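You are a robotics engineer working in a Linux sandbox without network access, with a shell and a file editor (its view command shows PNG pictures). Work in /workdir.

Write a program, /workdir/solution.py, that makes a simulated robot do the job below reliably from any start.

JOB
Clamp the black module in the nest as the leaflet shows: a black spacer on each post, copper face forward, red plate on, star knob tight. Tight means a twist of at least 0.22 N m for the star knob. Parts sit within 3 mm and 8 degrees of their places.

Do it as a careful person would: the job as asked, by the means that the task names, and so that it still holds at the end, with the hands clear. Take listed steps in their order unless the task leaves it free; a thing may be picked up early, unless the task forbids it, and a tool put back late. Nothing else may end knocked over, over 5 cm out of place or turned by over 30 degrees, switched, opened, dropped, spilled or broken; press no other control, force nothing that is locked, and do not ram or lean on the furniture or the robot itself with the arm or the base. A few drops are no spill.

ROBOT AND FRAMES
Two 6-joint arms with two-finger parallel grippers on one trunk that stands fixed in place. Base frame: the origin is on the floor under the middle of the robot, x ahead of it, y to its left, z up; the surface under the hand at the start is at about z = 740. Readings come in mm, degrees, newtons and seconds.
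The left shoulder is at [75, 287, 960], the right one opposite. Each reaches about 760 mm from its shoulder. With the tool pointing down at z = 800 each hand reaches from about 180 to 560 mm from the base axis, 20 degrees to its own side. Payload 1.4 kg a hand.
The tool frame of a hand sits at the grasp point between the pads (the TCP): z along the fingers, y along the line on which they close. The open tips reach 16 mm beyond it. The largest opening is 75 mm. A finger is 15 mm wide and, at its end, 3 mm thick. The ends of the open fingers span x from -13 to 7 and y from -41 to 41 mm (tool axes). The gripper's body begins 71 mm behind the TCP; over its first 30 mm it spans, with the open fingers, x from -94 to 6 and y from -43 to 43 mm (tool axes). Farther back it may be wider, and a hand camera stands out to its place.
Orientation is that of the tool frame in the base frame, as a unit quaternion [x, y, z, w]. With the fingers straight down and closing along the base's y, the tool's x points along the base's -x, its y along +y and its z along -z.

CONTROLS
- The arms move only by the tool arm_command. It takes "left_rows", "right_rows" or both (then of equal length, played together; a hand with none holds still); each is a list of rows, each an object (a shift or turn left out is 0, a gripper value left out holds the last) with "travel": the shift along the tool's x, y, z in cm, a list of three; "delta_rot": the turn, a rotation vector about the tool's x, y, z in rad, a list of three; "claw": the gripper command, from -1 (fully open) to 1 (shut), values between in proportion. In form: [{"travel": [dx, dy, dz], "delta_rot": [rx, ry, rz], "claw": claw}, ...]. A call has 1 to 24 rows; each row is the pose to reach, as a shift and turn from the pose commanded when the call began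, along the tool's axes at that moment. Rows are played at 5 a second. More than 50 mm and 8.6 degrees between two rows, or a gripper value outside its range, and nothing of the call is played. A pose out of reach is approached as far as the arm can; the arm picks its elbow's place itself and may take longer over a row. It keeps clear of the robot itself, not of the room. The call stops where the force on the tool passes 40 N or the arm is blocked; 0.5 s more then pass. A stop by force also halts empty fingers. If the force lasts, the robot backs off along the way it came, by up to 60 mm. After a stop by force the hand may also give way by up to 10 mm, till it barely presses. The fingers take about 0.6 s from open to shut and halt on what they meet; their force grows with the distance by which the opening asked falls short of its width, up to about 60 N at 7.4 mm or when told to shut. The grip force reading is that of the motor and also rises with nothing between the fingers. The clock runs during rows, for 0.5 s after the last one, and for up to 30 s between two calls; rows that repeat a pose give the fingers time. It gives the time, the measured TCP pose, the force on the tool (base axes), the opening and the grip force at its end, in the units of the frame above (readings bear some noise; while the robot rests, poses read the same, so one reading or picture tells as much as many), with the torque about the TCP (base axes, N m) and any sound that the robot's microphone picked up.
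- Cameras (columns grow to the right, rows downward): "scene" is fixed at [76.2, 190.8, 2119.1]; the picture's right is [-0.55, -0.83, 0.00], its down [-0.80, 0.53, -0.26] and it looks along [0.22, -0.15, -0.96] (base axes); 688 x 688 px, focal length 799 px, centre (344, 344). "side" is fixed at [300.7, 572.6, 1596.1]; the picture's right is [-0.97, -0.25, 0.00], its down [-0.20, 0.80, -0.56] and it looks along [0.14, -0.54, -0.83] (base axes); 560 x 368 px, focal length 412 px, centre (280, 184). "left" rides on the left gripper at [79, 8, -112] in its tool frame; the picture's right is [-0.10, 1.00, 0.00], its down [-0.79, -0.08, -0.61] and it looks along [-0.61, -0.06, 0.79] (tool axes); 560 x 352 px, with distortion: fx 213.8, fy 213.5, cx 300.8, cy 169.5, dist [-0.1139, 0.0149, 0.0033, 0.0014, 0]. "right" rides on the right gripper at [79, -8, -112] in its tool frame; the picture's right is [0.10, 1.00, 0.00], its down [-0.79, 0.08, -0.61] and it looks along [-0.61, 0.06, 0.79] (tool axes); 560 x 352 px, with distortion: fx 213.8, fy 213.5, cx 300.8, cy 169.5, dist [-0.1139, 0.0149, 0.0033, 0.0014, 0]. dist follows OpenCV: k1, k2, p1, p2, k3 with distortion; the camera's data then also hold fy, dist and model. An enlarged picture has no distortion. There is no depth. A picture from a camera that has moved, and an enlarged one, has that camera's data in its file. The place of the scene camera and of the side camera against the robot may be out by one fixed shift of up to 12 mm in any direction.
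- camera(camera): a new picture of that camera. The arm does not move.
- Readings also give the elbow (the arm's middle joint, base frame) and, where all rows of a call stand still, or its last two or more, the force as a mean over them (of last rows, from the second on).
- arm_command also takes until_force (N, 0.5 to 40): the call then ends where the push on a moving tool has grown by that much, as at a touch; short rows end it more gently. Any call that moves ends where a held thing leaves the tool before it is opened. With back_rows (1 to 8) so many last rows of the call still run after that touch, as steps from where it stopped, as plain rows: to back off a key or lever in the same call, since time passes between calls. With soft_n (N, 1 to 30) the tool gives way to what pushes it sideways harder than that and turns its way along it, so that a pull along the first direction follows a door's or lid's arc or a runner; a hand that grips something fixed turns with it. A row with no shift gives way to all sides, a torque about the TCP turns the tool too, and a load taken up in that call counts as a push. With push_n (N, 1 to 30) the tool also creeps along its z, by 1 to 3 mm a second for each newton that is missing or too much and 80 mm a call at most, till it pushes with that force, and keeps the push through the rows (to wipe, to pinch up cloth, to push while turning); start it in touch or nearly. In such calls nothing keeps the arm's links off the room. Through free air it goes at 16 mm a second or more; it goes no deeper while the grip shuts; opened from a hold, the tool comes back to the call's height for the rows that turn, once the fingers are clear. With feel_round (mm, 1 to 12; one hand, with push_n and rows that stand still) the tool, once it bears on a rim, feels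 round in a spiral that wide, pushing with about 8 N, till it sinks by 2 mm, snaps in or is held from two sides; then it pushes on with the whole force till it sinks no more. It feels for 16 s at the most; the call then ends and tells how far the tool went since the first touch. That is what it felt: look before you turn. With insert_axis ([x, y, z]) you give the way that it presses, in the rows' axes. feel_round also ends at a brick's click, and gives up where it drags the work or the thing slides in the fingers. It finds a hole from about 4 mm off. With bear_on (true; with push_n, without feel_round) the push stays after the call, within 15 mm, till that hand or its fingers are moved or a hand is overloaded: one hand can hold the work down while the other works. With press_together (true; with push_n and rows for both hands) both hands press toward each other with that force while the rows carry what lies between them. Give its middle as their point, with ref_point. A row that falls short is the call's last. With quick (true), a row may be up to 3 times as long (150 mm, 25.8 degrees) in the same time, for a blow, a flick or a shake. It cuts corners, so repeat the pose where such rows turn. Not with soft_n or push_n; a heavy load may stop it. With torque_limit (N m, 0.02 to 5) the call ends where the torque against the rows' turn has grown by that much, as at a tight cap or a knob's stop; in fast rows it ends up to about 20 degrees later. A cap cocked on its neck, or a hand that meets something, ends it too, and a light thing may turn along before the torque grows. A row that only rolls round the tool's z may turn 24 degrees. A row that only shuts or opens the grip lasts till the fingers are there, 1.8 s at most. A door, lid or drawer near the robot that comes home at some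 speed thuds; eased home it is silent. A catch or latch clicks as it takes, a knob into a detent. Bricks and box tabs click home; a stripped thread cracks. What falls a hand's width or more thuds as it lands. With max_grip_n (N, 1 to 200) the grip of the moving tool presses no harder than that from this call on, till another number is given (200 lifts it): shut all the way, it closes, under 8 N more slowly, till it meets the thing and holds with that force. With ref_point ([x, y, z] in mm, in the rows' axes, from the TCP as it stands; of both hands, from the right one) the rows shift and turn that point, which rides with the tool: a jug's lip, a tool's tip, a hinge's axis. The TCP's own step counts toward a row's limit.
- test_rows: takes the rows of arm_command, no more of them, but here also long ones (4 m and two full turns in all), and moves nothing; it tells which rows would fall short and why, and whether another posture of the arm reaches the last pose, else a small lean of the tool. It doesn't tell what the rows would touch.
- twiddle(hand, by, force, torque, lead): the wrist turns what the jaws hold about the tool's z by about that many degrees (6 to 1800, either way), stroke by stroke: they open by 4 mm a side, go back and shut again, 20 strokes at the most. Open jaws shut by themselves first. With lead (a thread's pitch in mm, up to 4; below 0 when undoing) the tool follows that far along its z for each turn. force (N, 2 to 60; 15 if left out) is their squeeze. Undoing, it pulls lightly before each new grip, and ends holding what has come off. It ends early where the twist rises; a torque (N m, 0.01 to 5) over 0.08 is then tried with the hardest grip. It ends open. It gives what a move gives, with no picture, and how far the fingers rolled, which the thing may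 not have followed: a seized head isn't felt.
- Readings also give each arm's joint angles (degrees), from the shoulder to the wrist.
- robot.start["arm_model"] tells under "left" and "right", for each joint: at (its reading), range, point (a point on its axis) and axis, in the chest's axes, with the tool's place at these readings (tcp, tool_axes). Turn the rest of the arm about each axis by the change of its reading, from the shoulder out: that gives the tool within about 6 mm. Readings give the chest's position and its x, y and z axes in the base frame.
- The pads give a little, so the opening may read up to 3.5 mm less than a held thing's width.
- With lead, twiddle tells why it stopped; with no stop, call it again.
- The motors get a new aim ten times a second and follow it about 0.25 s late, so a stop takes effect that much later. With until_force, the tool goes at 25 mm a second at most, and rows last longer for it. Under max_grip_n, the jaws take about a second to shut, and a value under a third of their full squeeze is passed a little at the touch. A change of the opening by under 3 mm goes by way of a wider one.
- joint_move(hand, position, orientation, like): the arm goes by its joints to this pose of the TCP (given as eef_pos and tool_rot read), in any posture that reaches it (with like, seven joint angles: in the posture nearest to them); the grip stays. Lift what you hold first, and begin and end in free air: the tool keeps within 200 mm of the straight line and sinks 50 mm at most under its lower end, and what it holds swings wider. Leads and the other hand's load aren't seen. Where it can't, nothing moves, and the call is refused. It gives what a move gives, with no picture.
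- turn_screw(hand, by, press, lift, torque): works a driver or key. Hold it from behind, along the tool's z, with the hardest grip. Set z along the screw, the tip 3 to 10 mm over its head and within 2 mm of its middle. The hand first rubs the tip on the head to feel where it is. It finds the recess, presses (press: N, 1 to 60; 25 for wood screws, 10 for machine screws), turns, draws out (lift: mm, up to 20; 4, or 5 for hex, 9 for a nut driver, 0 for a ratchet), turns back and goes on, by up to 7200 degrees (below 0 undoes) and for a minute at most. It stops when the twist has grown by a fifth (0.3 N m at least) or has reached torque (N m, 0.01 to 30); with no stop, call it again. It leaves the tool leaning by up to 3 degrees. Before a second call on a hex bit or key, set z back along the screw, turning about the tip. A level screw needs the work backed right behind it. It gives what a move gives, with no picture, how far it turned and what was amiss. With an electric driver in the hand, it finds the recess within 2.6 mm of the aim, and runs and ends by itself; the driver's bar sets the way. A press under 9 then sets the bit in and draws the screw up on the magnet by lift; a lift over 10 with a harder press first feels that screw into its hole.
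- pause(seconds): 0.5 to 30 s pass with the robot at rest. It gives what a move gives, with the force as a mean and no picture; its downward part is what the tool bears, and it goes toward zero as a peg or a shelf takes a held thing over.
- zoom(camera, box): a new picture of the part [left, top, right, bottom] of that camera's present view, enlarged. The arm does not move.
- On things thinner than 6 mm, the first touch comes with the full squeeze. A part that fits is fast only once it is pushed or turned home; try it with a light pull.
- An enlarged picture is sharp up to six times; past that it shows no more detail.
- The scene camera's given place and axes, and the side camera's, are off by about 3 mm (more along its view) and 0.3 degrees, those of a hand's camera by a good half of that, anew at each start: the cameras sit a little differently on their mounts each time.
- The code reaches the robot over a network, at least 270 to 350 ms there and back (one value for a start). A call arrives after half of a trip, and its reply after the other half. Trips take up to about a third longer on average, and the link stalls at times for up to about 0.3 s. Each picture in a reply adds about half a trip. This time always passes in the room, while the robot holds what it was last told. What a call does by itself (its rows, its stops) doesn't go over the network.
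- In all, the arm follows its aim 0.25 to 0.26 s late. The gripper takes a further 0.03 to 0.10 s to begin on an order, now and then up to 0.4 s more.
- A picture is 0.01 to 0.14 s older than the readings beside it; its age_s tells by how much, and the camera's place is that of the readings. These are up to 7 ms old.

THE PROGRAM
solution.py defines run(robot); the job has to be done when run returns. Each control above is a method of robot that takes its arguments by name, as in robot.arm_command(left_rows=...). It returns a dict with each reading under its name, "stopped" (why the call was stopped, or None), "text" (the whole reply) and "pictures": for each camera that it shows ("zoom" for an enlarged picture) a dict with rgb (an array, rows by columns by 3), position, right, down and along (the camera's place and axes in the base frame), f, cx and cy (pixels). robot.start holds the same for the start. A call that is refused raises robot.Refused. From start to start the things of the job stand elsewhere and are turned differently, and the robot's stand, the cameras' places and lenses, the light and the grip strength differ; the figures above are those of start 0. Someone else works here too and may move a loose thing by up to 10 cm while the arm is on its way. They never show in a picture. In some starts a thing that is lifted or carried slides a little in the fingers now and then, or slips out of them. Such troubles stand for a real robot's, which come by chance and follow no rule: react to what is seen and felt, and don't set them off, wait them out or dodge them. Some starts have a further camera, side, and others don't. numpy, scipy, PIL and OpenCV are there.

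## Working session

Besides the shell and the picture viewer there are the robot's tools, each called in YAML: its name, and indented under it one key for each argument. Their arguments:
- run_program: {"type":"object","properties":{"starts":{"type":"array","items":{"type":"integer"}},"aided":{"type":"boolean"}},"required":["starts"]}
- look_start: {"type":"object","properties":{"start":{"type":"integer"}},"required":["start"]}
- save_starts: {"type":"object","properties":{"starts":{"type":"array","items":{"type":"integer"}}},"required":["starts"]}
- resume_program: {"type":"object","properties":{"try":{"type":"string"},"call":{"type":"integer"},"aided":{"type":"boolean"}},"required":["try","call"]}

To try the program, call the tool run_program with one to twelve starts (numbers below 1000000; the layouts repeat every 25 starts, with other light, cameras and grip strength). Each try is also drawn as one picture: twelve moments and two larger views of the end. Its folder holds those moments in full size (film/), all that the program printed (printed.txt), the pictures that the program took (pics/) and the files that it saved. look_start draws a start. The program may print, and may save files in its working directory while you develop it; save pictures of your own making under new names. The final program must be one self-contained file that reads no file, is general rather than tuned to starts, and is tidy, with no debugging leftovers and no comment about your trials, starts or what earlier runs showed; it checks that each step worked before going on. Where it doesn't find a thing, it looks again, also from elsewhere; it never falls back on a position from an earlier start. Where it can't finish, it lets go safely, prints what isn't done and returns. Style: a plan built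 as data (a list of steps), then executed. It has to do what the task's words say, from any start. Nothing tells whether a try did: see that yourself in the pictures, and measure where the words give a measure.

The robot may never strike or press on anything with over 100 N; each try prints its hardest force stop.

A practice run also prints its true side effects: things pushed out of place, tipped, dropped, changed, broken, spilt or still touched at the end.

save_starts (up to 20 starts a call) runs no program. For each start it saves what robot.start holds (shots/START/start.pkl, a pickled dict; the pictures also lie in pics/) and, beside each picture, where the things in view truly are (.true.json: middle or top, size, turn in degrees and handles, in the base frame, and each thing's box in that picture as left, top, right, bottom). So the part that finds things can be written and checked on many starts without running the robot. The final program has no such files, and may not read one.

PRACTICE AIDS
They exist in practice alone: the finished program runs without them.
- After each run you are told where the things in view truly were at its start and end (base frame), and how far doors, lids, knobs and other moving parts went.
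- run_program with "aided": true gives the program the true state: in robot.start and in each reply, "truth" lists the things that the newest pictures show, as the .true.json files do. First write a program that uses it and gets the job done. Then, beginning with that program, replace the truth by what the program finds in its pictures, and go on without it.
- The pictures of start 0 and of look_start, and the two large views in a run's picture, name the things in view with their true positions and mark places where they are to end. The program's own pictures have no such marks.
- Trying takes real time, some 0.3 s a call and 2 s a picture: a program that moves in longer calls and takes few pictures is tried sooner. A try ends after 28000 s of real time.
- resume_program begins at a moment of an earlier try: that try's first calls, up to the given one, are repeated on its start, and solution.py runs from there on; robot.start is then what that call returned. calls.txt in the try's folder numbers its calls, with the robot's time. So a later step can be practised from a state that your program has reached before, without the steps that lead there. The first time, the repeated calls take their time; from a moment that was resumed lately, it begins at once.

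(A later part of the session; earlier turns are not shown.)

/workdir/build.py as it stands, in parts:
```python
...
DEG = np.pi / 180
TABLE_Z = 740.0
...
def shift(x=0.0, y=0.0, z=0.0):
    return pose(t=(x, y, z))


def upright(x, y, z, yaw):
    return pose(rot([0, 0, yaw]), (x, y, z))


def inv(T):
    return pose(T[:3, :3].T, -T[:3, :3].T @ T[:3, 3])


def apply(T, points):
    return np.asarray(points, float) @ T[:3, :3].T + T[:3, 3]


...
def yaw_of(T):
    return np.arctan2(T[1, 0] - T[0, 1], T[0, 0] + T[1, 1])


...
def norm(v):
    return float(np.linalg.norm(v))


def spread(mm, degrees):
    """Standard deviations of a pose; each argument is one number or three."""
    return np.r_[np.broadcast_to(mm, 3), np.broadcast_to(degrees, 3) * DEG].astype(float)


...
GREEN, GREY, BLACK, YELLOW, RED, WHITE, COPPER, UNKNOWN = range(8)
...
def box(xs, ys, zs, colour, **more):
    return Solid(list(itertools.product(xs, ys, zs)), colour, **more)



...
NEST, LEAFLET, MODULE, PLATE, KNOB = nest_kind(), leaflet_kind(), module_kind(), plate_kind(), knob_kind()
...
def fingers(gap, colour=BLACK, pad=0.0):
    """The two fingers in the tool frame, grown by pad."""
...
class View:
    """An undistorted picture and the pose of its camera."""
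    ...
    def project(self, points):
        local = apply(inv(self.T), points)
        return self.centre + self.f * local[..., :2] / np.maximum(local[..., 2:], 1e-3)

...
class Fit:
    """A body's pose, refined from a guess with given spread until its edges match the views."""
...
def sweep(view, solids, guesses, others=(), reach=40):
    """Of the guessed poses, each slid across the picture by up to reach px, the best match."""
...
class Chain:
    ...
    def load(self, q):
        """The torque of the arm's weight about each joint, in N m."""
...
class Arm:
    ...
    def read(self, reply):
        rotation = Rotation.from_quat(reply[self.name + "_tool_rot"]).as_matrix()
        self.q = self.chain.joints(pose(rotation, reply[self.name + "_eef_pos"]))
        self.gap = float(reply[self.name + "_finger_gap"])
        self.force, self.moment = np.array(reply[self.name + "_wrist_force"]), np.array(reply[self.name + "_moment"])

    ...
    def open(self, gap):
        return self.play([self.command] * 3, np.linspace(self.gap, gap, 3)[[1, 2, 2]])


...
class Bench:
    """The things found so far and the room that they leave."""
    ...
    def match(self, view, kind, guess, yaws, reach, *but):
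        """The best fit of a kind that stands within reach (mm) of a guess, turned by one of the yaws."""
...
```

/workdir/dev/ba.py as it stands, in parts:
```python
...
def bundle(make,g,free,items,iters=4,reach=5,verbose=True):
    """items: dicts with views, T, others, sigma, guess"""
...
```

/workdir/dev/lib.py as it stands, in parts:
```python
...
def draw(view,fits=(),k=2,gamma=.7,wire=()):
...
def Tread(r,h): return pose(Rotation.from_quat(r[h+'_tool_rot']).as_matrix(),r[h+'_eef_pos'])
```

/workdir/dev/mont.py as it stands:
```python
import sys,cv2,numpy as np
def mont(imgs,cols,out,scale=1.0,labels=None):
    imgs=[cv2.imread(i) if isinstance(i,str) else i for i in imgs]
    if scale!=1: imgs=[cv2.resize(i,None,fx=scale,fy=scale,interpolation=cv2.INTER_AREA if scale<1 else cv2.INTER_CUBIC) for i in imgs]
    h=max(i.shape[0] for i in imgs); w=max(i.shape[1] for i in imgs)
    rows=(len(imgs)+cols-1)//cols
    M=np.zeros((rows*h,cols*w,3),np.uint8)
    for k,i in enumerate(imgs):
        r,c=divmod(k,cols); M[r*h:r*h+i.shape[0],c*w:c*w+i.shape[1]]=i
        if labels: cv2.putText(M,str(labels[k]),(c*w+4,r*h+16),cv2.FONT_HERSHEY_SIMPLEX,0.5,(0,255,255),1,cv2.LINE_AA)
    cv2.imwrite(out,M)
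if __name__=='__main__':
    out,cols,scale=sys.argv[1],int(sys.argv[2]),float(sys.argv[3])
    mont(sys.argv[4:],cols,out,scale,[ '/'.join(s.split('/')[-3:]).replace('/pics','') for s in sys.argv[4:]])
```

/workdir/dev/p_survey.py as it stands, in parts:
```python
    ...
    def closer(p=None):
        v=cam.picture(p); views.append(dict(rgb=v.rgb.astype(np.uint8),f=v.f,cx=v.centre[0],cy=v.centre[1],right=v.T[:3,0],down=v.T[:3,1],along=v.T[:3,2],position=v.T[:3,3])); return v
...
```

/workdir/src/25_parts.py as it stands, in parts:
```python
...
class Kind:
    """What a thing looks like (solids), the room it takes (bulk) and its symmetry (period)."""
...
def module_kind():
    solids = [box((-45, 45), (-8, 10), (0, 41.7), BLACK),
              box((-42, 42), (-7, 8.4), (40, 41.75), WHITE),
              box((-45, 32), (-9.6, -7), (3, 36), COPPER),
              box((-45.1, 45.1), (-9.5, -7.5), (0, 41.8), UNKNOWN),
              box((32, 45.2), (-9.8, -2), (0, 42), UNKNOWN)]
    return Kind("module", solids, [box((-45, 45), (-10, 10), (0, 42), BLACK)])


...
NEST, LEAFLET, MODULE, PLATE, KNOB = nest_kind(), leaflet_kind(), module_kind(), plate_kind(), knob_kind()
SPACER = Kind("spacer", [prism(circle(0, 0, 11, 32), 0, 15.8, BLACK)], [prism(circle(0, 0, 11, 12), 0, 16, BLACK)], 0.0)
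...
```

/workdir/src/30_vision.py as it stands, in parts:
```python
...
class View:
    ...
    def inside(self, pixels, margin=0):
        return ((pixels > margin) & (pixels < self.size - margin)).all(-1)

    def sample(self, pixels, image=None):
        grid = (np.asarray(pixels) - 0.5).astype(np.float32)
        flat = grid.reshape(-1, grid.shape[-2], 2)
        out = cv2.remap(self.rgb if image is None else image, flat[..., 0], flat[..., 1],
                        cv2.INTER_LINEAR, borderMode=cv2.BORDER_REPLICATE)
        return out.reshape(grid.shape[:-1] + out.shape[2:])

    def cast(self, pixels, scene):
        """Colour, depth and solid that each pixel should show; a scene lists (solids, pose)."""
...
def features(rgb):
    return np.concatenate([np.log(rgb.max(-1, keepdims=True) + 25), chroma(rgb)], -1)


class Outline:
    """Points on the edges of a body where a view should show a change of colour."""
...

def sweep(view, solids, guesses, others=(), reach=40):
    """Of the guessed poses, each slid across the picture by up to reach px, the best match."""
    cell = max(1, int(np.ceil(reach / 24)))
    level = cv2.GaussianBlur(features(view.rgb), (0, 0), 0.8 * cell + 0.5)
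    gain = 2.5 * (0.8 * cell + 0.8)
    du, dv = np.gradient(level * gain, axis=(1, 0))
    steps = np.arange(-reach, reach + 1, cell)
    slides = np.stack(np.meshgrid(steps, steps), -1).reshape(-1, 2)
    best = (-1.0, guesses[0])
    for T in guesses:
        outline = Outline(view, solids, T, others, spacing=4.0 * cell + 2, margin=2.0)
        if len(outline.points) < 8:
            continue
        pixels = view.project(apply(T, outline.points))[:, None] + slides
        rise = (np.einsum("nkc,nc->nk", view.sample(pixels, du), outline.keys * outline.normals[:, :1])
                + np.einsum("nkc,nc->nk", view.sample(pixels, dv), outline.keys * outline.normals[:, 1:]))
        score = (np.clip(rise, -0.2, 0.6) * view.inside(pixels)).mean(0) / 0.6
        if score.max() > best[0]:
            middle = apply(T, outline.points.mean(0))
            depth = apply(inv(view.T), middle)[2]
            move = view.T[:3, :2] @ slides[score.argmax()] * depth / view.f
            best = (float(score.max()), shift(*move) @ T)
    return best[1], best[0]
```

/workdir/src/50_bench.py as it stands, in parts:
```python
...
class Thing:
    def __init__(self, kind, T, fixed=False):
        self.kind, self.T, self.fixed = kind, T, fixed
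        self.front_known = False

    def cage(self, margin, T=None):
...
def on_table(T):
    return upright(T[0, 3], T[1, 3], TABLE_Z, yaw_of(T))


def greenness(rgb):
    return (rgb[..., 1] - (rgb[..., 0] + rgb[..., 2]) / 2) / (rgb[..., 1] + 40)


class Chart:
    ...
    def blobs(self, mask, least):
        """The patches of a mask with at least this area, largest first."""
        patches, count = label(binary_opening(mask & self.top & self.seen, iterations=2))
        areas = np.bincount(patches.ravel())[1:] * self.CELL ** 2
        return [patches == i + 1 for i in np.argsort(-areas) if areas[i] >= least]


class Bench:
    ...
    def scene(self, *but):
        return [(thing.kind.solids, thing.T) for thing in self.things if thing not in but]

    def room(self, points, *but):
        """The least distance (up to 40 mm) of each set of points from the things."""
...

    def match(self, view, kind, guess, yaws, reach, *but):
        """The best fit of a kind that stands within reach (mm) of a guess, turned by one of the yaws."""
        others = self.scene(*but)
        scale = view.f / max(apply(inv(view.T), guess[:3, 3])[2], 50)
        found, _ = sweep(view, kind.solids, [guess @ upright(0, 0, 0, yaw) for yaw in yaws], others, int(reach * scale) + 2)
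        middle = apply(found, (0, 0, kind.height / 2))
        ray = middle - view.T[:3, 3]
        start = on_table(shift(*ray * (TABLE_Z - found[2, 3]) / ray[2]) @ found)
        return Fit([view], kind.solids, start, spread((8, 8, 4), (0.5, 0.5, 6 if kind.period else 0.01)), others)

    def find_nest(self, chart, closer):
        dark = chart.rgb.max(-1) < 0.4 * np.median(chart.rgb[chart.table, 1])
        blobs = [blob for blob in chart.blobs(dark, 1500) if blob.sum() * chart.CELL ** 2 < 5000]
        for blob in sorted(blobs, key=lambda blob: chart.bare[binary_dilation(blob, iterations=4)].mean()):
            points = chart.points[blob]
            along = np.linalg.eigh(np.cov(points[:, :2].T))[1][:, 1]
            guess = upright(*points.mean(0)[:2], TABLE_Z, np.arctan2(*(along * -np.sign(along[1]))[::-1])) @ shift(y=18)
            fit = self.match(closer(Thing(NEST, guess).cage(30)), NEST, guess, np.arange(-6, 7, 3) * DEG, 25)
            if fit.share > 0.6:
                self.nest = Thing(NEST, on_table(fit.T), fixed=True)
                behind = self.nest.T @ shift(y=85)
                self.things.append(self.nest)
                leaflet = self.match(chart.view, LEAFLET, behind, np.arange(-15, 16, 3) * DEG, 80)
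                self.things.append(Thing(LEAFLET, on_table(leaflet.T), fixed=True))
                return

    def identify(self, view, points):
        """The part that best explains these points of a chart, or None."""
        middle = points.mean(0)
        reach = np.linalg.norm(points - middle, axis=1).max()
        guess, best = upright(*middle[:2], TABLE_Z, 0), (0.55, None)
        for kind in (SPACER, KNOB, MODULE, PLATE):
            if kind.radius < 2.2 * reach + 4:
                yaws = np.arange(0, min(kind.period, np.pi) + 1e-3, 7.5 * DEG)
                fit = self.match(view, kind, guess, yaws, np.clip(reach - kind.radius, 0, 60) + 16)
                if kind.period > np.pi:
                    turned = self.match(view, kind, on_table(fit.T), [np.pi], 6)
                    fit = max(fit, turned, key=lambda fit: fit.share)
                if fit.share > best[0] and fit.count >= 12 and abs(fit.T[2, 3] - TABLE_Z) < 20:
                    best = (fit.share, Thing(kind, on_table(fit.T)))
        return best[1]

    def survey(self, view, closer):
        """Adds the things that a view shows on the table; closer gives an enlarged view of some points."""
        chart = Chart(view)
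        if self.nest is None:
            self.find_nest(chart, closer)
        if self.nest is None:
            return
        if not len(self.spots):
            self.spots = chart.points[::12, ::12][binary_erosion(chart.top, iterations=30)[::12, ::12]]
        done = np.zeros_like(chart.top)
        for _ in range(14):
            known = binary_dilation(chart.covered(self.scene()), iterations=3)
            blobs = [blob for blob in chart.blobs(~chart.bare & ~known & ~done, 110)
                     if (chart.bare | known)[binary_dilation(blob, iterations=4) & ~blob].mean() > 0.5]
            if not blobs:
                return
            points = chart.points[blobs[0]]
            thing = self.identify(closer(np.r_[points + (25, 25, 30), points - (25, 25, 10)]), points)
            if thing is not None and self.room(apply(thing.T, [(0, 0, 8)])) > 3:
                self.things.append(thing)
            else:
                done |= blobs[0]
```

View /tmp/m.png

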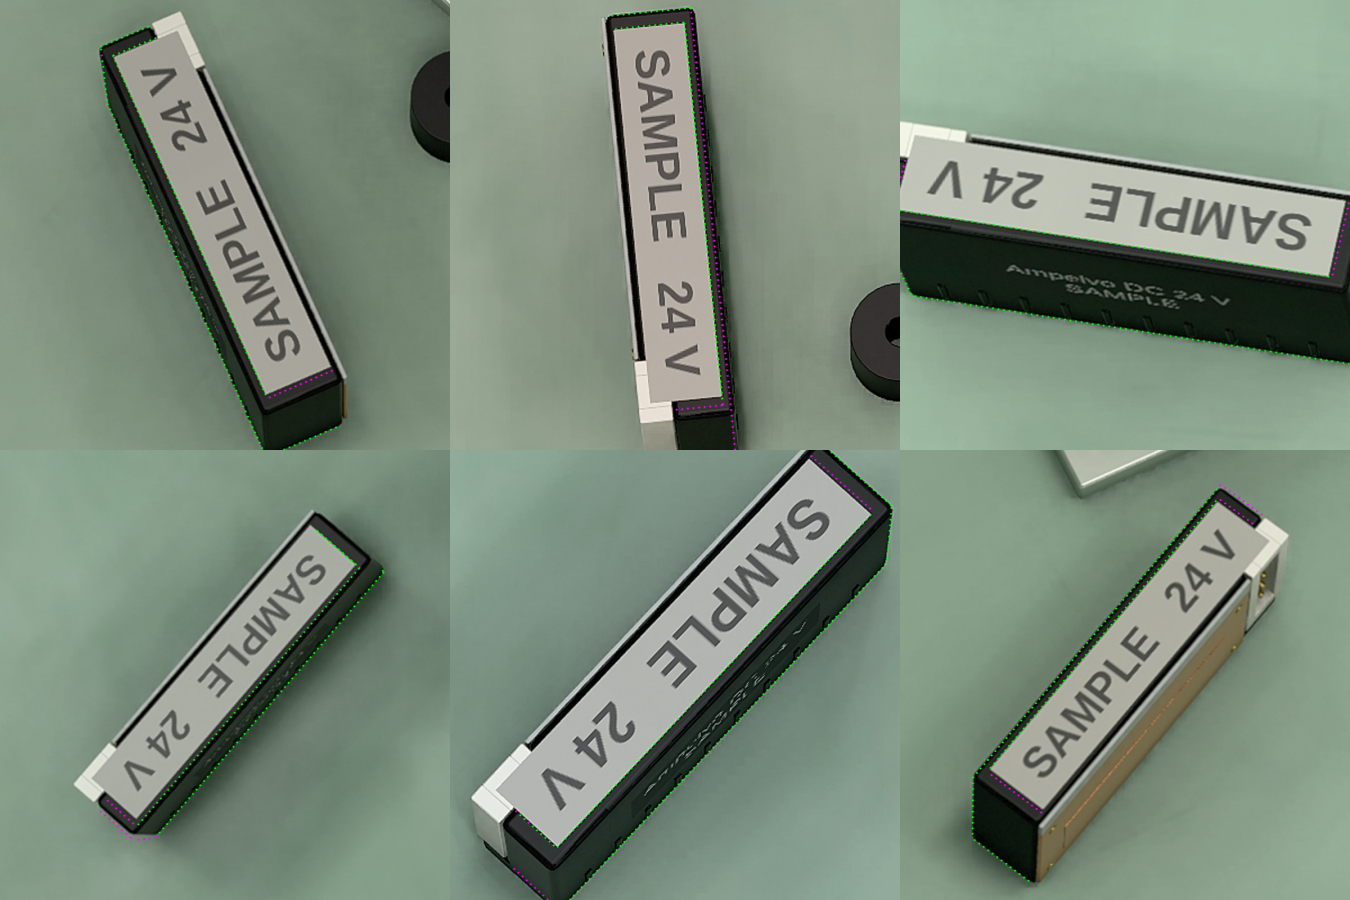

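```bash
cd /workdir; cat dev/ba.py; cat > /tmp/g.py <<'EOF'
import sys; sys.path.insert(0,'/workdir/dev')
from ba import *
def mk(g):
    return [box((-45,32.5),(-8,g['y1']),(0,g['h']),BLACK),box((30,g['x1']),(-2,g['y1']),(0,g['h']),BLACK),
      box((g['lx0'],g['lx1']),(g['ly0'],g['ly1']),(40,g['h']+.05),WHITE),
      box((g['px0'],32),(g['py0'],g['py1']),(1.5,g['pz']),WHITE),
      box((g['cx0'],g['cx1']),(g['cy'],-8),(g['cz0'],g['cz1']),COPPER),
      box((g['kx0'],g['kx1']),(g['ky0'],g['ky1']),(g['kz0'],g['h']+.02),WHITE)]
g=dict(y1=10,x1=45,h=41.7,lx0=-41,lx1=41,ly0=-7,ly1=8.4,px0=-44.8,py0=-9.2,py1=-7.9,pz=41,cx0=-44.5,cx1=32,cy=-9.8,cz0=3,cz1=37,kx0=32,kx1=45.2,ky0=-9.8,ky1=-2,kz0=2)
items=[]
for st,(x,y,yaw) in {1:(333,36,67),9:(360,207,-94),10:(346,177,85),13:(332,-61,-132),8:(377,-162,59),2:(355,41,-64),4:(371,-63,-29),6:(464,35,-111)}.items():
    V=[View(p) for p in pickle.load(open(f'/workdir/runs/008_start{st}/views.pkl','rb'))][1:]
    v=min(V,key=lambda v:norm(v.project([x,y,760])-344)); b=Bench()
    f=b.match(v,MODULE,upright(x,y,740,yaw*DEG),[0],10); items.append(dict(views=[v],T=f.T,guess=f.T,sigma=spread((8,8,5),(.4,.4,3)),others=[]))
D=pickle.load(open('/workdir/runs/007_start10/log.pkl','rb'))
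for s in D['shots']:
    if s['tag']!='module': continue
    v=View(s['p']); N=upright(*s['X'][:2],740,85*DEG); oth=[(fingers(75,UNKNOWN,3),Tread(s['r'],s['h']))]
    T,sc=sweep(v,mk(g),[shift(*(v.T[:3,2]*dz))@N@upright(0,0,0,a*DEG) for a in(-4,0,4) for dz in(-10,0,10)],oth,reach=120)
    f=Fit([v],mk(g),T,spread(10,3),oth,reaches=(16,10,6,3)); items.append(dict(views=[v],T=f.T,guess=f.T,sigma=spread(10,3),others=oth))
g=bundle(mk,g,[k for k in g if k not in('x1',)],items,iters=5)
print([round(I['fit'].share,2) for I in items])
ims=[cv2.resize(draw(items[i]['views'][0],[items[i]['fit']],k=2)[288:-288,288:-288],(400,400),interpolation=cv2.INTER_AREA) for i in(0,1,5)]
mont(ims+[draw(items[i]['views'][0],[items[i]['fit']],k=1)[:,80:480] for i in(8,11,13)],3,'/tmp/m.png')
EOF
python3 /tmp/g.py | tail -3
```

```text
from lib import *
def bundle(make,g,free,items,iters=4,reach=5,verbose=True):
    """items: dicts with views, T, others, sigma, guess"""
    g=dict(g)
    for it in range(iters):
        S=make(g); bb=lambda S:np.array([[s.points.min(0),s.points.max(0)] for s in S])
        B0=bb(S); dB=[(bb(make({**g,k:g[k]+.1}))-B0)/.1 for k in free]
        Hs=np.eye(len(free))*.05; bs=np.zeros(len(free)); sh=[]; rms=[]
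        for I in items:
            f=Fit(I['views'],S,I['guess'],I['sigma'],I['others'],start=I['T'],reaches=(reach,3)); I['T']=f.T; I['fit']=f
            if f.count<20: continue
            Js=[];Gs=[];off=[];st=[]
            for o in f.outlines:
                J=o.slopes(f.T); lo,hi=B0[o.owner,0],B0[o.owner,1]; fr=(o.points-lo)/(hi-lo)
                Gs.append(np.stack([((d[o.owner,0]*(1-fr)+d[o.owner,1]*fr)*J[:,:3]).sum(1) for d in dB],1)); Js.append(J)
                a,b=o.measure(f.T,reach); off.append(a); st.append(b)
            J,G,off,st=map(np.concatenate,(Js,Gs,off,st))
            sc=max(.8,3*.6**it)
            w=np.clip((st-.15)/.3,0,1)/(1+(off/sc)**2)**2
            A=np.c_[J,G]; H=(A.T*w)@A; b=(A.T*w)@off; H[:6,:6]+=np.diag(I['sigma']**-2.); b[:6]-=between(I['guess'],f.T)/I['sigma']**2
            K=np.linalg.solve(H[:6,:6],H[:6,6:]); Hs+=H[6:,6:]-H[6:,:6]@K; bs+=b[6:]-K.T@b[:6]; sh.append(f.share); rms.append(np.median(np.abs(f.miss)))
        d=np.linalg.solve(Hs,bs)
        for k,x in zip(free,d): g[k]+=x
        if verbose and (it==iters-1 or it==0): print(round(np.mean(sh),3),round(np.mean(rms),3),{k:(round(float(g[k]),2),round(float(s),2)) for k,s in zip(free,np.sqrt(np.diag(np.linalg.inv(Hs))))})
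    return g
0.891 0.269 {'y1': (10.57, 0.03), 'h': (41.38, 0.15), 'lx0': (-41.42, 0.05), 'lx1': (41.51, 0.05), 'ly0': (-6.63, 0.02), 'ly1': (8.63, 0.02), 'px0': (-44.75, 0.13), 'py0': (-8.99, 0.04), 'py1': (-8.01, 0.59), 'pz': (40.49, 0.16), 'cx0': (-44.74, 0.33), 'cx1': (31.61, 0.15), 'cy': (-9.17, 0.12), 'cz0': (2.73, 0.49), 'cz1': (36.99, 4.47), 'kx0': (31.85, 0.08), 'kx1': (45.32, 0.04), 'ky0': (-9.05, 0.04), 'ky1': (-2.02, 0.05), 'kz0': (3.21, 0.38)}
0.933 0.145 {'y1': (10.5, 0.04), 'h': (41.52, 0.17), 'lx0': (-41.39, 0.05), 'lx1': (41.53, 0.05), 'ly0': (-6.67, 0.03), 'ly1': (8.59, 0.03), 'px0': (-44.88, 0.12), 'py0': (-8.53, 0.24), 'py1': (-8.12, 0.11), 'pz': (40.4, 0.41), 'cx0': (-43.98, 0.86), 'cx1': (31.13, 0.15), 'cy': (-9.56, 0.22), 'cz0': (4.72, 0.88), 'cz1': (37.03, 4.45), 'kx0': (31.93, 0.09), 'kx1': (45.36, 0.05), 'ky0': (-8.99, 0.04), 'ky1': (-2.06, 0.05), 'kz0': (5.72, 0.71)}
[0.99, 0.71, 0.99, 0.68, 0.94, 0.96, 0.99, 0.93, 0.95, 0.94, 0.95, 1.0, 0.99, 0.99, 0.99]
```

View /tmp/m.png

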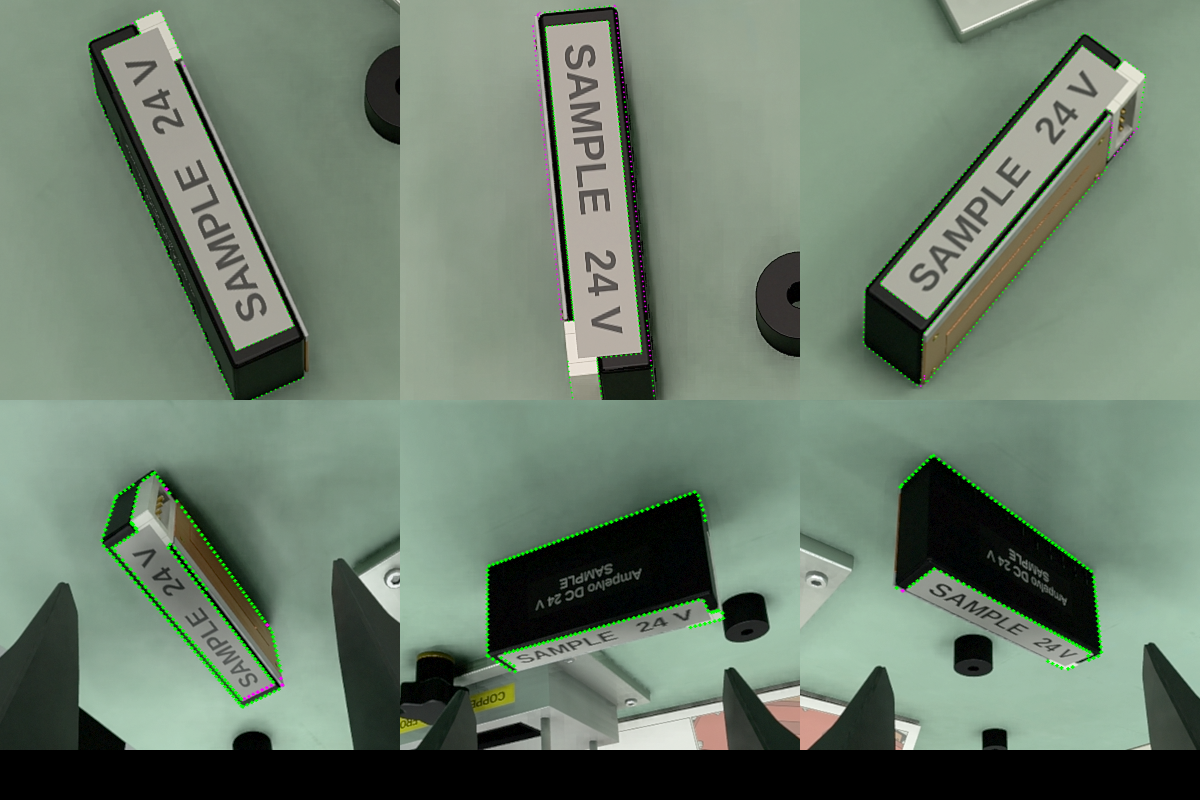

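```bash
cd /workdir; python3 - <<'EOF'
s=open('src/25_parts.py').read()
a=s.index('    solids = [box((-45, 45), (-8, 10), (0, 41.7), BLACK),'); b=s.index('    return Kind("module"')
s=s[:a]+'''    solids = [box((-45, 32.5), (-8.4, 10.1), (0, 41.55), BLACK), box((30, 45), (-2.4, 10.1), (0, 41.55), BLACK),
              box((-41.5, 41.5), (-7.1, 8.2), (40, 41.6), WHITE), box((31.9, 45.3), (-9.4, -2.5), (4, 41.58), WHITE),
              box((-44.9, 32), (-9.2, -8.3), (2, 40.5), WHITE), box((-44.3, 31.3), (-9.8, -8.4), (4, 37), COPPER)]
'''+s[b:]
open('src/25_parts.py','w').write(s)
s=open('src/30_vision.py').read()
s+='''

def agreement(view, solids, T, others=()):
    """The share of a body's pixels that are dark where it is black, and only there."""
    drawn = view.project(apply(T, np.concatenate([solid.points for solid in solids])))
    grid = np.stack(np.meshgrid(*np.linspace(drawn.min(0) - 8, drawn.max(0) + 8, 70).T), -1).reshape(-1, 2)
    grid = grid[view.inside(grid)]
    if len(grid) < 100:
        return 0.0
    colour, _, owner = view.cast(grid, [(solids, T)] + list(others))
    light = view.sample(grid).max(-1)
    own, around = (owner >= 0) & (owner < len(solids)) & (colour != UNKNOWN), ~np.isin(colour, (BLACK, UNKNOWN))
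    if own.sum() < 20 or around.sum() < 20:
        return 0.0
    return float(((light < 0.5 * np.median(light[around])) == (colour == BLACK))[own].mean())
'''
open('src/30_vision.py','w').write(s)
s=open('src/50_bench.py').read()
a=s.index('    def match('); b=s.index('    def find_nest')
s=s[:a]+'''    def match(self, view, kind, guess, yaws, reach, others):
        """The best fit of a kind that stands within reach (mm) of a guess, turned by one of the yaws."""
        pixels = int(reach * view.f / max(apply(inv(view.T), guess[:3, 3])[2], 50)) + 2
        found = guess
        for turns, far in ((yaws, pixels), (np.array([-3, -1.5, 0, 1.5, 3] if kind.period else [0]) * DEG, 8 + pixels // 16)):
            slid, _ = sweep(view, kind.solids, [found @ upright(0, 0, 0, yaw) for yaw in turns], others, far)
            ray = apply(slid, (0, 0, kind.height / 2)) - view.T[:3, 3]
            found = shift(*ray * (guess[2, 3] - slid[2, 3]) / ray[2]) @ slid
        return Fit([view], kind.solids, found, spread((8, 8, 6), (0.5, 0.5, 6 if kind.period else 0.01)), others)

'''+s[b:]
s=s.replace("np.arange(-6, 7, 3) * DEG, 25)","np.arange(-6, 7, 4) * DEG, 25, [])").replace("np.arange(-15, 16, 3) * DEG, 80)","np.arange(-15, 16, 5) * DEG, 80, self.scene())")
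s=s.replace('''            points = chart.points[blob]
            along = np.linalg.eigh(np.cov(points[:, :2].T))[1][:, 1]
            guess = upright(*points.mean(0)[:2], TABLE_Z, np.arctan2(*(along * -np.sign(along[1]))[::-1])) @ shift(y=18)
''','''            guess = lengthwise(chart.points[blob]) @ shift(y=18)
''')
s=s.replace('''def greenness(rgb):''','''def lengthwise(points):
    """A pose on the table in the middle of these points, with x along them and to the right."""
    along = np.linalg.eigh(np.cov(points[:, :2].T))[1][:, 1]
    return upright(*points.mean(0)[:2], TABLE_Z, np.arctan2(along[1], along[0]) % np.pi - np.pi)


def greenness(rgb):''')
a=s.index('    def identify('); b=s.index('    def survey')
s=s[:a]+'''    def identify(self, view, points, red):
        """The part that best explains these points of a chart, or None."""
        guess, others = lengthwise(points), self.scene()
        extent = np.linalg.norm(points - points.mean(0), axis=1).max()
        found = []
        for kind in [PLATE] if red else [kind for kind in (SPACER, KNOB, MODULE) if kind.radius < 1.6 * extent + 4]:
            yaws = {SPACER: [0], KNOB: range(0, 60, 10)}.get(kind, range(-18, 19, 6))
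            for flip in (0, np.pi) if kind.period > np.pi else (0,):
                reach = np.clip(extent - kind.radius, 0, 60) + 16
                fit = self.match(view, kind, guess, flip + np.array(yaws) * DEG, reach, others)
                if fit.share > 0.5 and fit.count >= 12 and abs(fit.T[2, 3] - TABLE_Z) < 25:
                    agrees = agreement(view, kind.solids, fit.T, others)
                    if agrees > 0.8:
                        found.append((fit.share + 3 * agrees, Thing(kind, on_table(fit.T))))
        return max(found, key=lambda item: item[0])[1] if found else None

'''+s[b:]
s=s.replace('''            thing = self.identify(closer(np.r_[points + (25, 25, 30), points - (25, 25, 10)]), points)
''','''            red = np.median(greenness(chart.rgb[blobs[0]])) < -0.35
            thing = self.identify(closer(np.r_[points + (25, 25, 30), points - (25, 25, 10)]), points, red)
''')
s=s.replace("        self.front_known = False\n","")
open('src/50_bench.py','w').write(s)
EOF
cat > /tmp/g.py <<'EOF'
import sys; sys.path.insert(0,'/workdir/dev')
import lib
from lib import *
ag=lib.agreement
def a2(v,S,T,o):
    r=ag(v,S,T,o); 
    if len(S)==6 or S is PLATE.solids: print('  ',len(S),round(yaw_of(T)/DEG),round(r,3),end='')
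    return r
lib.agreement=a2
for st in (1,2,4,6,8,9,10,13):
    V=[View(p) for p in pickle.load(open(f'/workdir/runs/008_start{st}/views.pkl','rb'))]; b=Bench(); t=time.time()
    b.survey(V[0],lambda p:min(V[1:],key=lambda v:norm(v.project(p.mean(0))-344)))
    print('\n',st,round(time.time()-t,1),*[(t.kind.name[:2],*t.T[:2,3].round().astype(int).tolist(),round(yaw_of(t.T)/DEG)) for t in b.things],len(b.spots))
EOF
python3 /tmp/g.py
```

```text
   2 -124 0.981   2 56 0.977   6 67 0.941
 1 15.6 ('ne', 465, 27, -90) ('le', 551, 64, -86) ('pl', 433, -223, -124) ('mo', 334, 36, 67) ('kn', 304, -122, -74) ('sp', 489, 201, -131) ('sp', 370, 177, -122) ('sp', 329, 171, -116) ('sp', 394, 21, -106) 458
   2 -8 0.921   2 172 0.923   6 -64 0.932   6 115 0.602
 2 21.3 ('ne', 466, -74, -90) ('le', 559, -76, -88) ('pl', 400, -363, 172) ('mo', 357, 40, -64) ('kn', 337, -213, -12) ('sp', 554, 305, -174) ('sp', 592, 197, -8) ('sp', 427, 313, -169) ('sp', 362, 137, -29) 496
   2 -33 0.929   2 147 0.929   6 -29 0.916   6 151 0.713
 4 14.9 ('ne', 508, -127, -90) ('le', 605, -152, -91) ('pl', 423, -449, 147) ('mo', 371, -63, -29) ('kn', 365, -233, -32) ('sp', 451, -303, -50) ('sp', 517, 19, -18) ('sp', 474, 29, -20) ('sp', 340, 154, -14) 448
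   2 -142 0.899   2 38 0.902   6 -111 0.907   6 69 0.536   6 -111 0.907   6 69 0.536
 6 20.1 ('ne', 554, -122, -90) ('le', 641, -118, -89) ('pl', 496, -399, 38) ('sp', 530, 16, -109) ('kn', 475, -196, -50) ('sp', 554, 127, -28) ('sp', 415, -167, -51) ('sp', 397, -56, -55) 356
   2 -88 0.969   2 92 0.965   6 59 0.924
 8 16.2 ('ne', 508, -79, -90) ('le', 604, -77, -90) ('pl', 479, -342, -88) ('mo', 377, -162, 59) ('kn', 395, -329, -97) ('sp', 538, 249, -133) ('sp', 502, -230, -65) ('sp', 509, 196, -144) ('sp', 413, 138, -121) 405
   2 -144 0.973   2 36 0.975   6 -94 0.915   6 86 0.776
 9 15.6 ('ne', 501, 36, -90) ('le', 579, 47, -95) ('pl', 562, -285, 36) ('mo', 360, 209, -94) ('kn', 418, -100, -83) ('sp', 602, 396, -119) ('sp', 355, 329, -96) ('sp', 406, 182, -96) ('sp', 367, 111, -91) 434
   2 -31 0.973   2 149 0.974   6 -94 0.492   6 86 0.946
 10 14.3 ('ne', 451, 36, -90) ('le', 543, 49, -93) ('pl', 471, -267, 149) ('mo', 346, 177, 86) ('kn', 385, 53, -50) ('sp', 541, 331, -147) ('sp', 427, 221, -151) ('sp', 311, 356, -127) ('sp', 300, 72, -167) 496
   2 -104 0.985   2 76 0.988   6 -132 0.946   6 48 0.71
 13 13.8 ('ne', 456, 28, -90) ('le', 533, 39, -91) ('pl', 544, -280, 76) ('mo', 332, -60, -132) ('kn', 434, -210, -4) ('sp', 600, 296, -131) ('sp', 358, 152, -65) ('sp', 348, 214, -67) ('sp', 309, 52, -45) 496
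```

```bash
cd /workdir; python3 - <<'EOF'
s=open('src/50_bench.py').read()
s=s.replace('''                    if agrees > 0.8:
                        found.append((fit.share + 3 * agrees, Thing(kind, on_table(fit.T))))''','''                    if agrees > 0.8 and self.room(apply(on_table(fit.T), [(0, 0, 8)])) > 3:
                        found.append((fit.count * fit.share * agrees ** 4, Thing(kind, on_table(fit.T))))''')
s=s.replace("if thing is not None and self.room(apply(thing.T, [(0, 0, 8)])) > 3:","if thing is not None:")
open('src/50_bench.py','w').write(s)
s=open('src/30_vision.py').read()
a=s.index('def sweep('); b=s.index('def agreement')
s=s[:a]+'''def sweep(view, solids, guesses, others=(), reach=40):
    """Of the guessed poses, each slid across the picture by up to reach px, the best match."""
    cell = int(np.ceil(reach / 22))
    small = cv2.resize(view.rgb, None, fx=1 / cell, fy=1 / cell, interpolation=cv2.INTER_AREA)
    far = reach // cell
    slopes = np.concatenate(np.gradient(cv2.GaussianBlur(features(small), (0, 0), 1.0) * 3, axis=(1, 0)), -1)
    slopes = np.pad(slopes.astype(np.float32), ((far, far + 2), (far, far + 2), (0, 0)))
    best = (-1.0, guesses[0])
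    for T in guesses:
        outline = Outline(view, solids, T, others, spacing=3.0 * cell + 3, margin=2.0)
        if len(outline.points) < 8:
            continue
        corners = (view.project(apply(T, outline.points)) / cell).astype(int)
        keys = np.c_[outline.keys * outline.normals[:, :1], outline.keys * outline.normals[:, 1:]].astype(np.float32)
        score = sum(np.clip(slopes[v:v + 2 * far + 1, u:u + 2 * far + 1] @ key, -0.2, 0.6)
                    for (u, v), key in zip(corners, keys)) / (len(keys) + 4) / 0.6
        if score.max() > best[0]:
            slide = (np.array(np.unravel_index(score.argmax(), score.shape))[::-1] - far) * cell
            depth = apply(inv(view.T) @ T, outline.points.mean(0))[2]
            best = (float(score.max()), shift(*view.T[:3, :2] @ slide * depth / view.f) @ T)
    return best[1], best[0]


'''+s[b:]
s=s.replace('''    """The share of a body's pixels that are dark where it is black, and only there."""''','''    """The share of a body's pixels that are dark where it is black and red where it is red, and only there."""''')
s=s.replace('''    light = view.sample(grid).max(-1)
''','''    rgb = view.sample(grid)
    light = rgb.max(-1)
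''')
s=s.replace('''    return float(((light < 0.5 * np.median(light[around])) == (colour == BLACK))[own].mean())''','''    red = rgb[:, 0] > 2.2 * rgb[:, 1] + 10
    dark = (light < 0.5 * np.median(light[around])) & ~red
    return float(((dark == (colour == BLACK)) & (red == (colour == RED)) | (colour == COPPER) & ~dark)[own].mean())''')
open('src/30_vision.py','w').write(s)
EOF
python3 /tmp/g.py; sed -i 's/for st in (1,2,4,6,8,9,10,13)/for st in (1,)/' /tmp/g.py;  python3 -m cProfile -s tottime /tmp/g.py | head -16
```

```text
   2 -124 0.992   2 56 0.987   6 67 0.941
 1 10.0 ('ne', 465, 27, -90) ('le', 551, 64, -86) ('pl', 433, -223, -124) ('mo', 334, 36, 67) ('kn', 304, -122, -74) ('sp', 489, 201, -131) ('sp', 370, 177, -122) ('sp', 329, 171, -116) ('sp', 394, 21, -106) 458
   2 -8 0.983   2 172 0.987   6 -64 0.932   6 115 0.602
 2 13.4 ('ne', 466, -74, -90) ('le', 559, -76, -88) ('pl', 400, -363, 172) ('mo', 357, 40, -64) ('kn', 337, -213, -12) ('sp', 554, 305, -174) ('sp', 592, 197, -8) ('sp', 427, 313, -169) ('sp', 362, 137, -29) 496
   2 -33 0.988   2 147 0.991   6 -29 0.916   6 151 0.713
 4 6.7 ('ne', 508, -127, -90) ('le', 605, -153, -91) ('pl', 423, -449, 147) ('mo', 371, -63, -29) ('kn', 365, -233, -32) ('sp', 451, -303, -50) ('sp', 517, 19, -18) ('sp', 474, 29, -20) ('sp', 340, 154, -14) 448
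   2 -142 0.987   2 38 0.99   6 -111 0.906   6 69 0.536
 6 11.5 ('ne', 554, -122, -90) ('le', 641, -118, -89) ('pl', 496, -399, 38) ('mo', 465, 35, -111) ('kn', 475, -196, -50) ('sp', 554, 127, -28) ('sp', 415, -167, -51) ('sp', 530, 16, -32) ('sp', 397, -56, -55) 356
   2 -88 0.993   2 92 0.988   6 59 0.924
 8 9.8 ('ne', 508, -79, -90) ('le', 604, -77, -90) ('pl', 479, -342, -88) ('mo', 377, -162, 59) ('kn', 395, -329, -97) ('sp', 538, 249, -133) ('sp', 502, -230, -65) ('sp', 509, 196, -144) ('sp', 413, 138, -121) 405
   2 -144 0.986   2 36 0.99   6 -94 0.917   6 86 0.776
 9 10.4 ('ne', 501, 36, -90) ('le', 579, 47, -95) ('pl', 562, -285, 36) ('mo', 360, 209, -94) ('kn', 418, -100, -83) ('sp', 602, 396, -119) ('sp', 355, 329, -96) ('sp', 406, 182, -96) ('sp', 367, 111, -91) 434
   2 -31 0.985   2 149 0.987   6 -94 0.493   6 86 0.946
 10 9.2 ('ne', 451, 36, -90) ('le', 543, 49, -93) ('pl', 471, -267, 149) ('mo', 346, 177, 86) ('kn', 385, 53, -50) ('sp', 541, 331, -147) ('sp', 427, 221, -151) ('sp', 311, 356, -127) ('sp', 300, 72, -167) 496
   2 -104 0.991   2 76 0.997   6 -132 0.946   6 48 0.71
 13 11.2 ('ne', 456, 28, -90) ('le', 533, 39, -91) ('pl', 544, -280, 76) ('mo', 332, -60, -132) ('kn', 434, -210, -4) ('sp', 600, 296, -131) ('sp', 358, 152, -65) ('sp', 348, 214, -67) ('sp', 309, 52, -45) 496
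   2 -124 0.992   2 56 0.987   6 67 0.941
 1 10.5 ('ne', 465, 27, -90) ('le', 551, 64, -86) ('pl', 433, -223, -124) ('mo', 334, 36, 67) ('kn', 304, -122, -74) ('sp', 489, 201, -131) ('sp', 370, 177, -122) ('sp', 329, 171, -116) ('sp', 394, 21, -106) 458
         1035794 function calls (1018961 primitive calls) in 12.048 seconds

   Ordered by: internal time

   ncalls  tottime  percall  cumtime  percall filename:lineno(function)
    22272    3.163    0.000    3.163    0.000 {method 'reduce' of 'numpy.ufunc' objects}
     4979    1.864    0.000    3.873    0.001 build.py:108(depth)
       36    0.480    0.013    0.485    0.013 _function_base_impl.py:994(gradient)
    18236    0.429    0.000    0.690    0.000 build.py:377(<genexpr>)
       36    0.376    0.010    6.182    0.172 build.py:363(sweep)
      546    0.354    0.001    1.009    0.002 build.py:261(chroma)
       58    0.332    0.006    0.332    0.006 {built-in method scipy.ndimage._nd_image.binary_erosion}
      236    0.307    0.001    4.518    0.019 build.py:245(cast)
       36    0.270    0.007    0.272    0.008 _arraypad_impl.py:85(_pad_simple)
```

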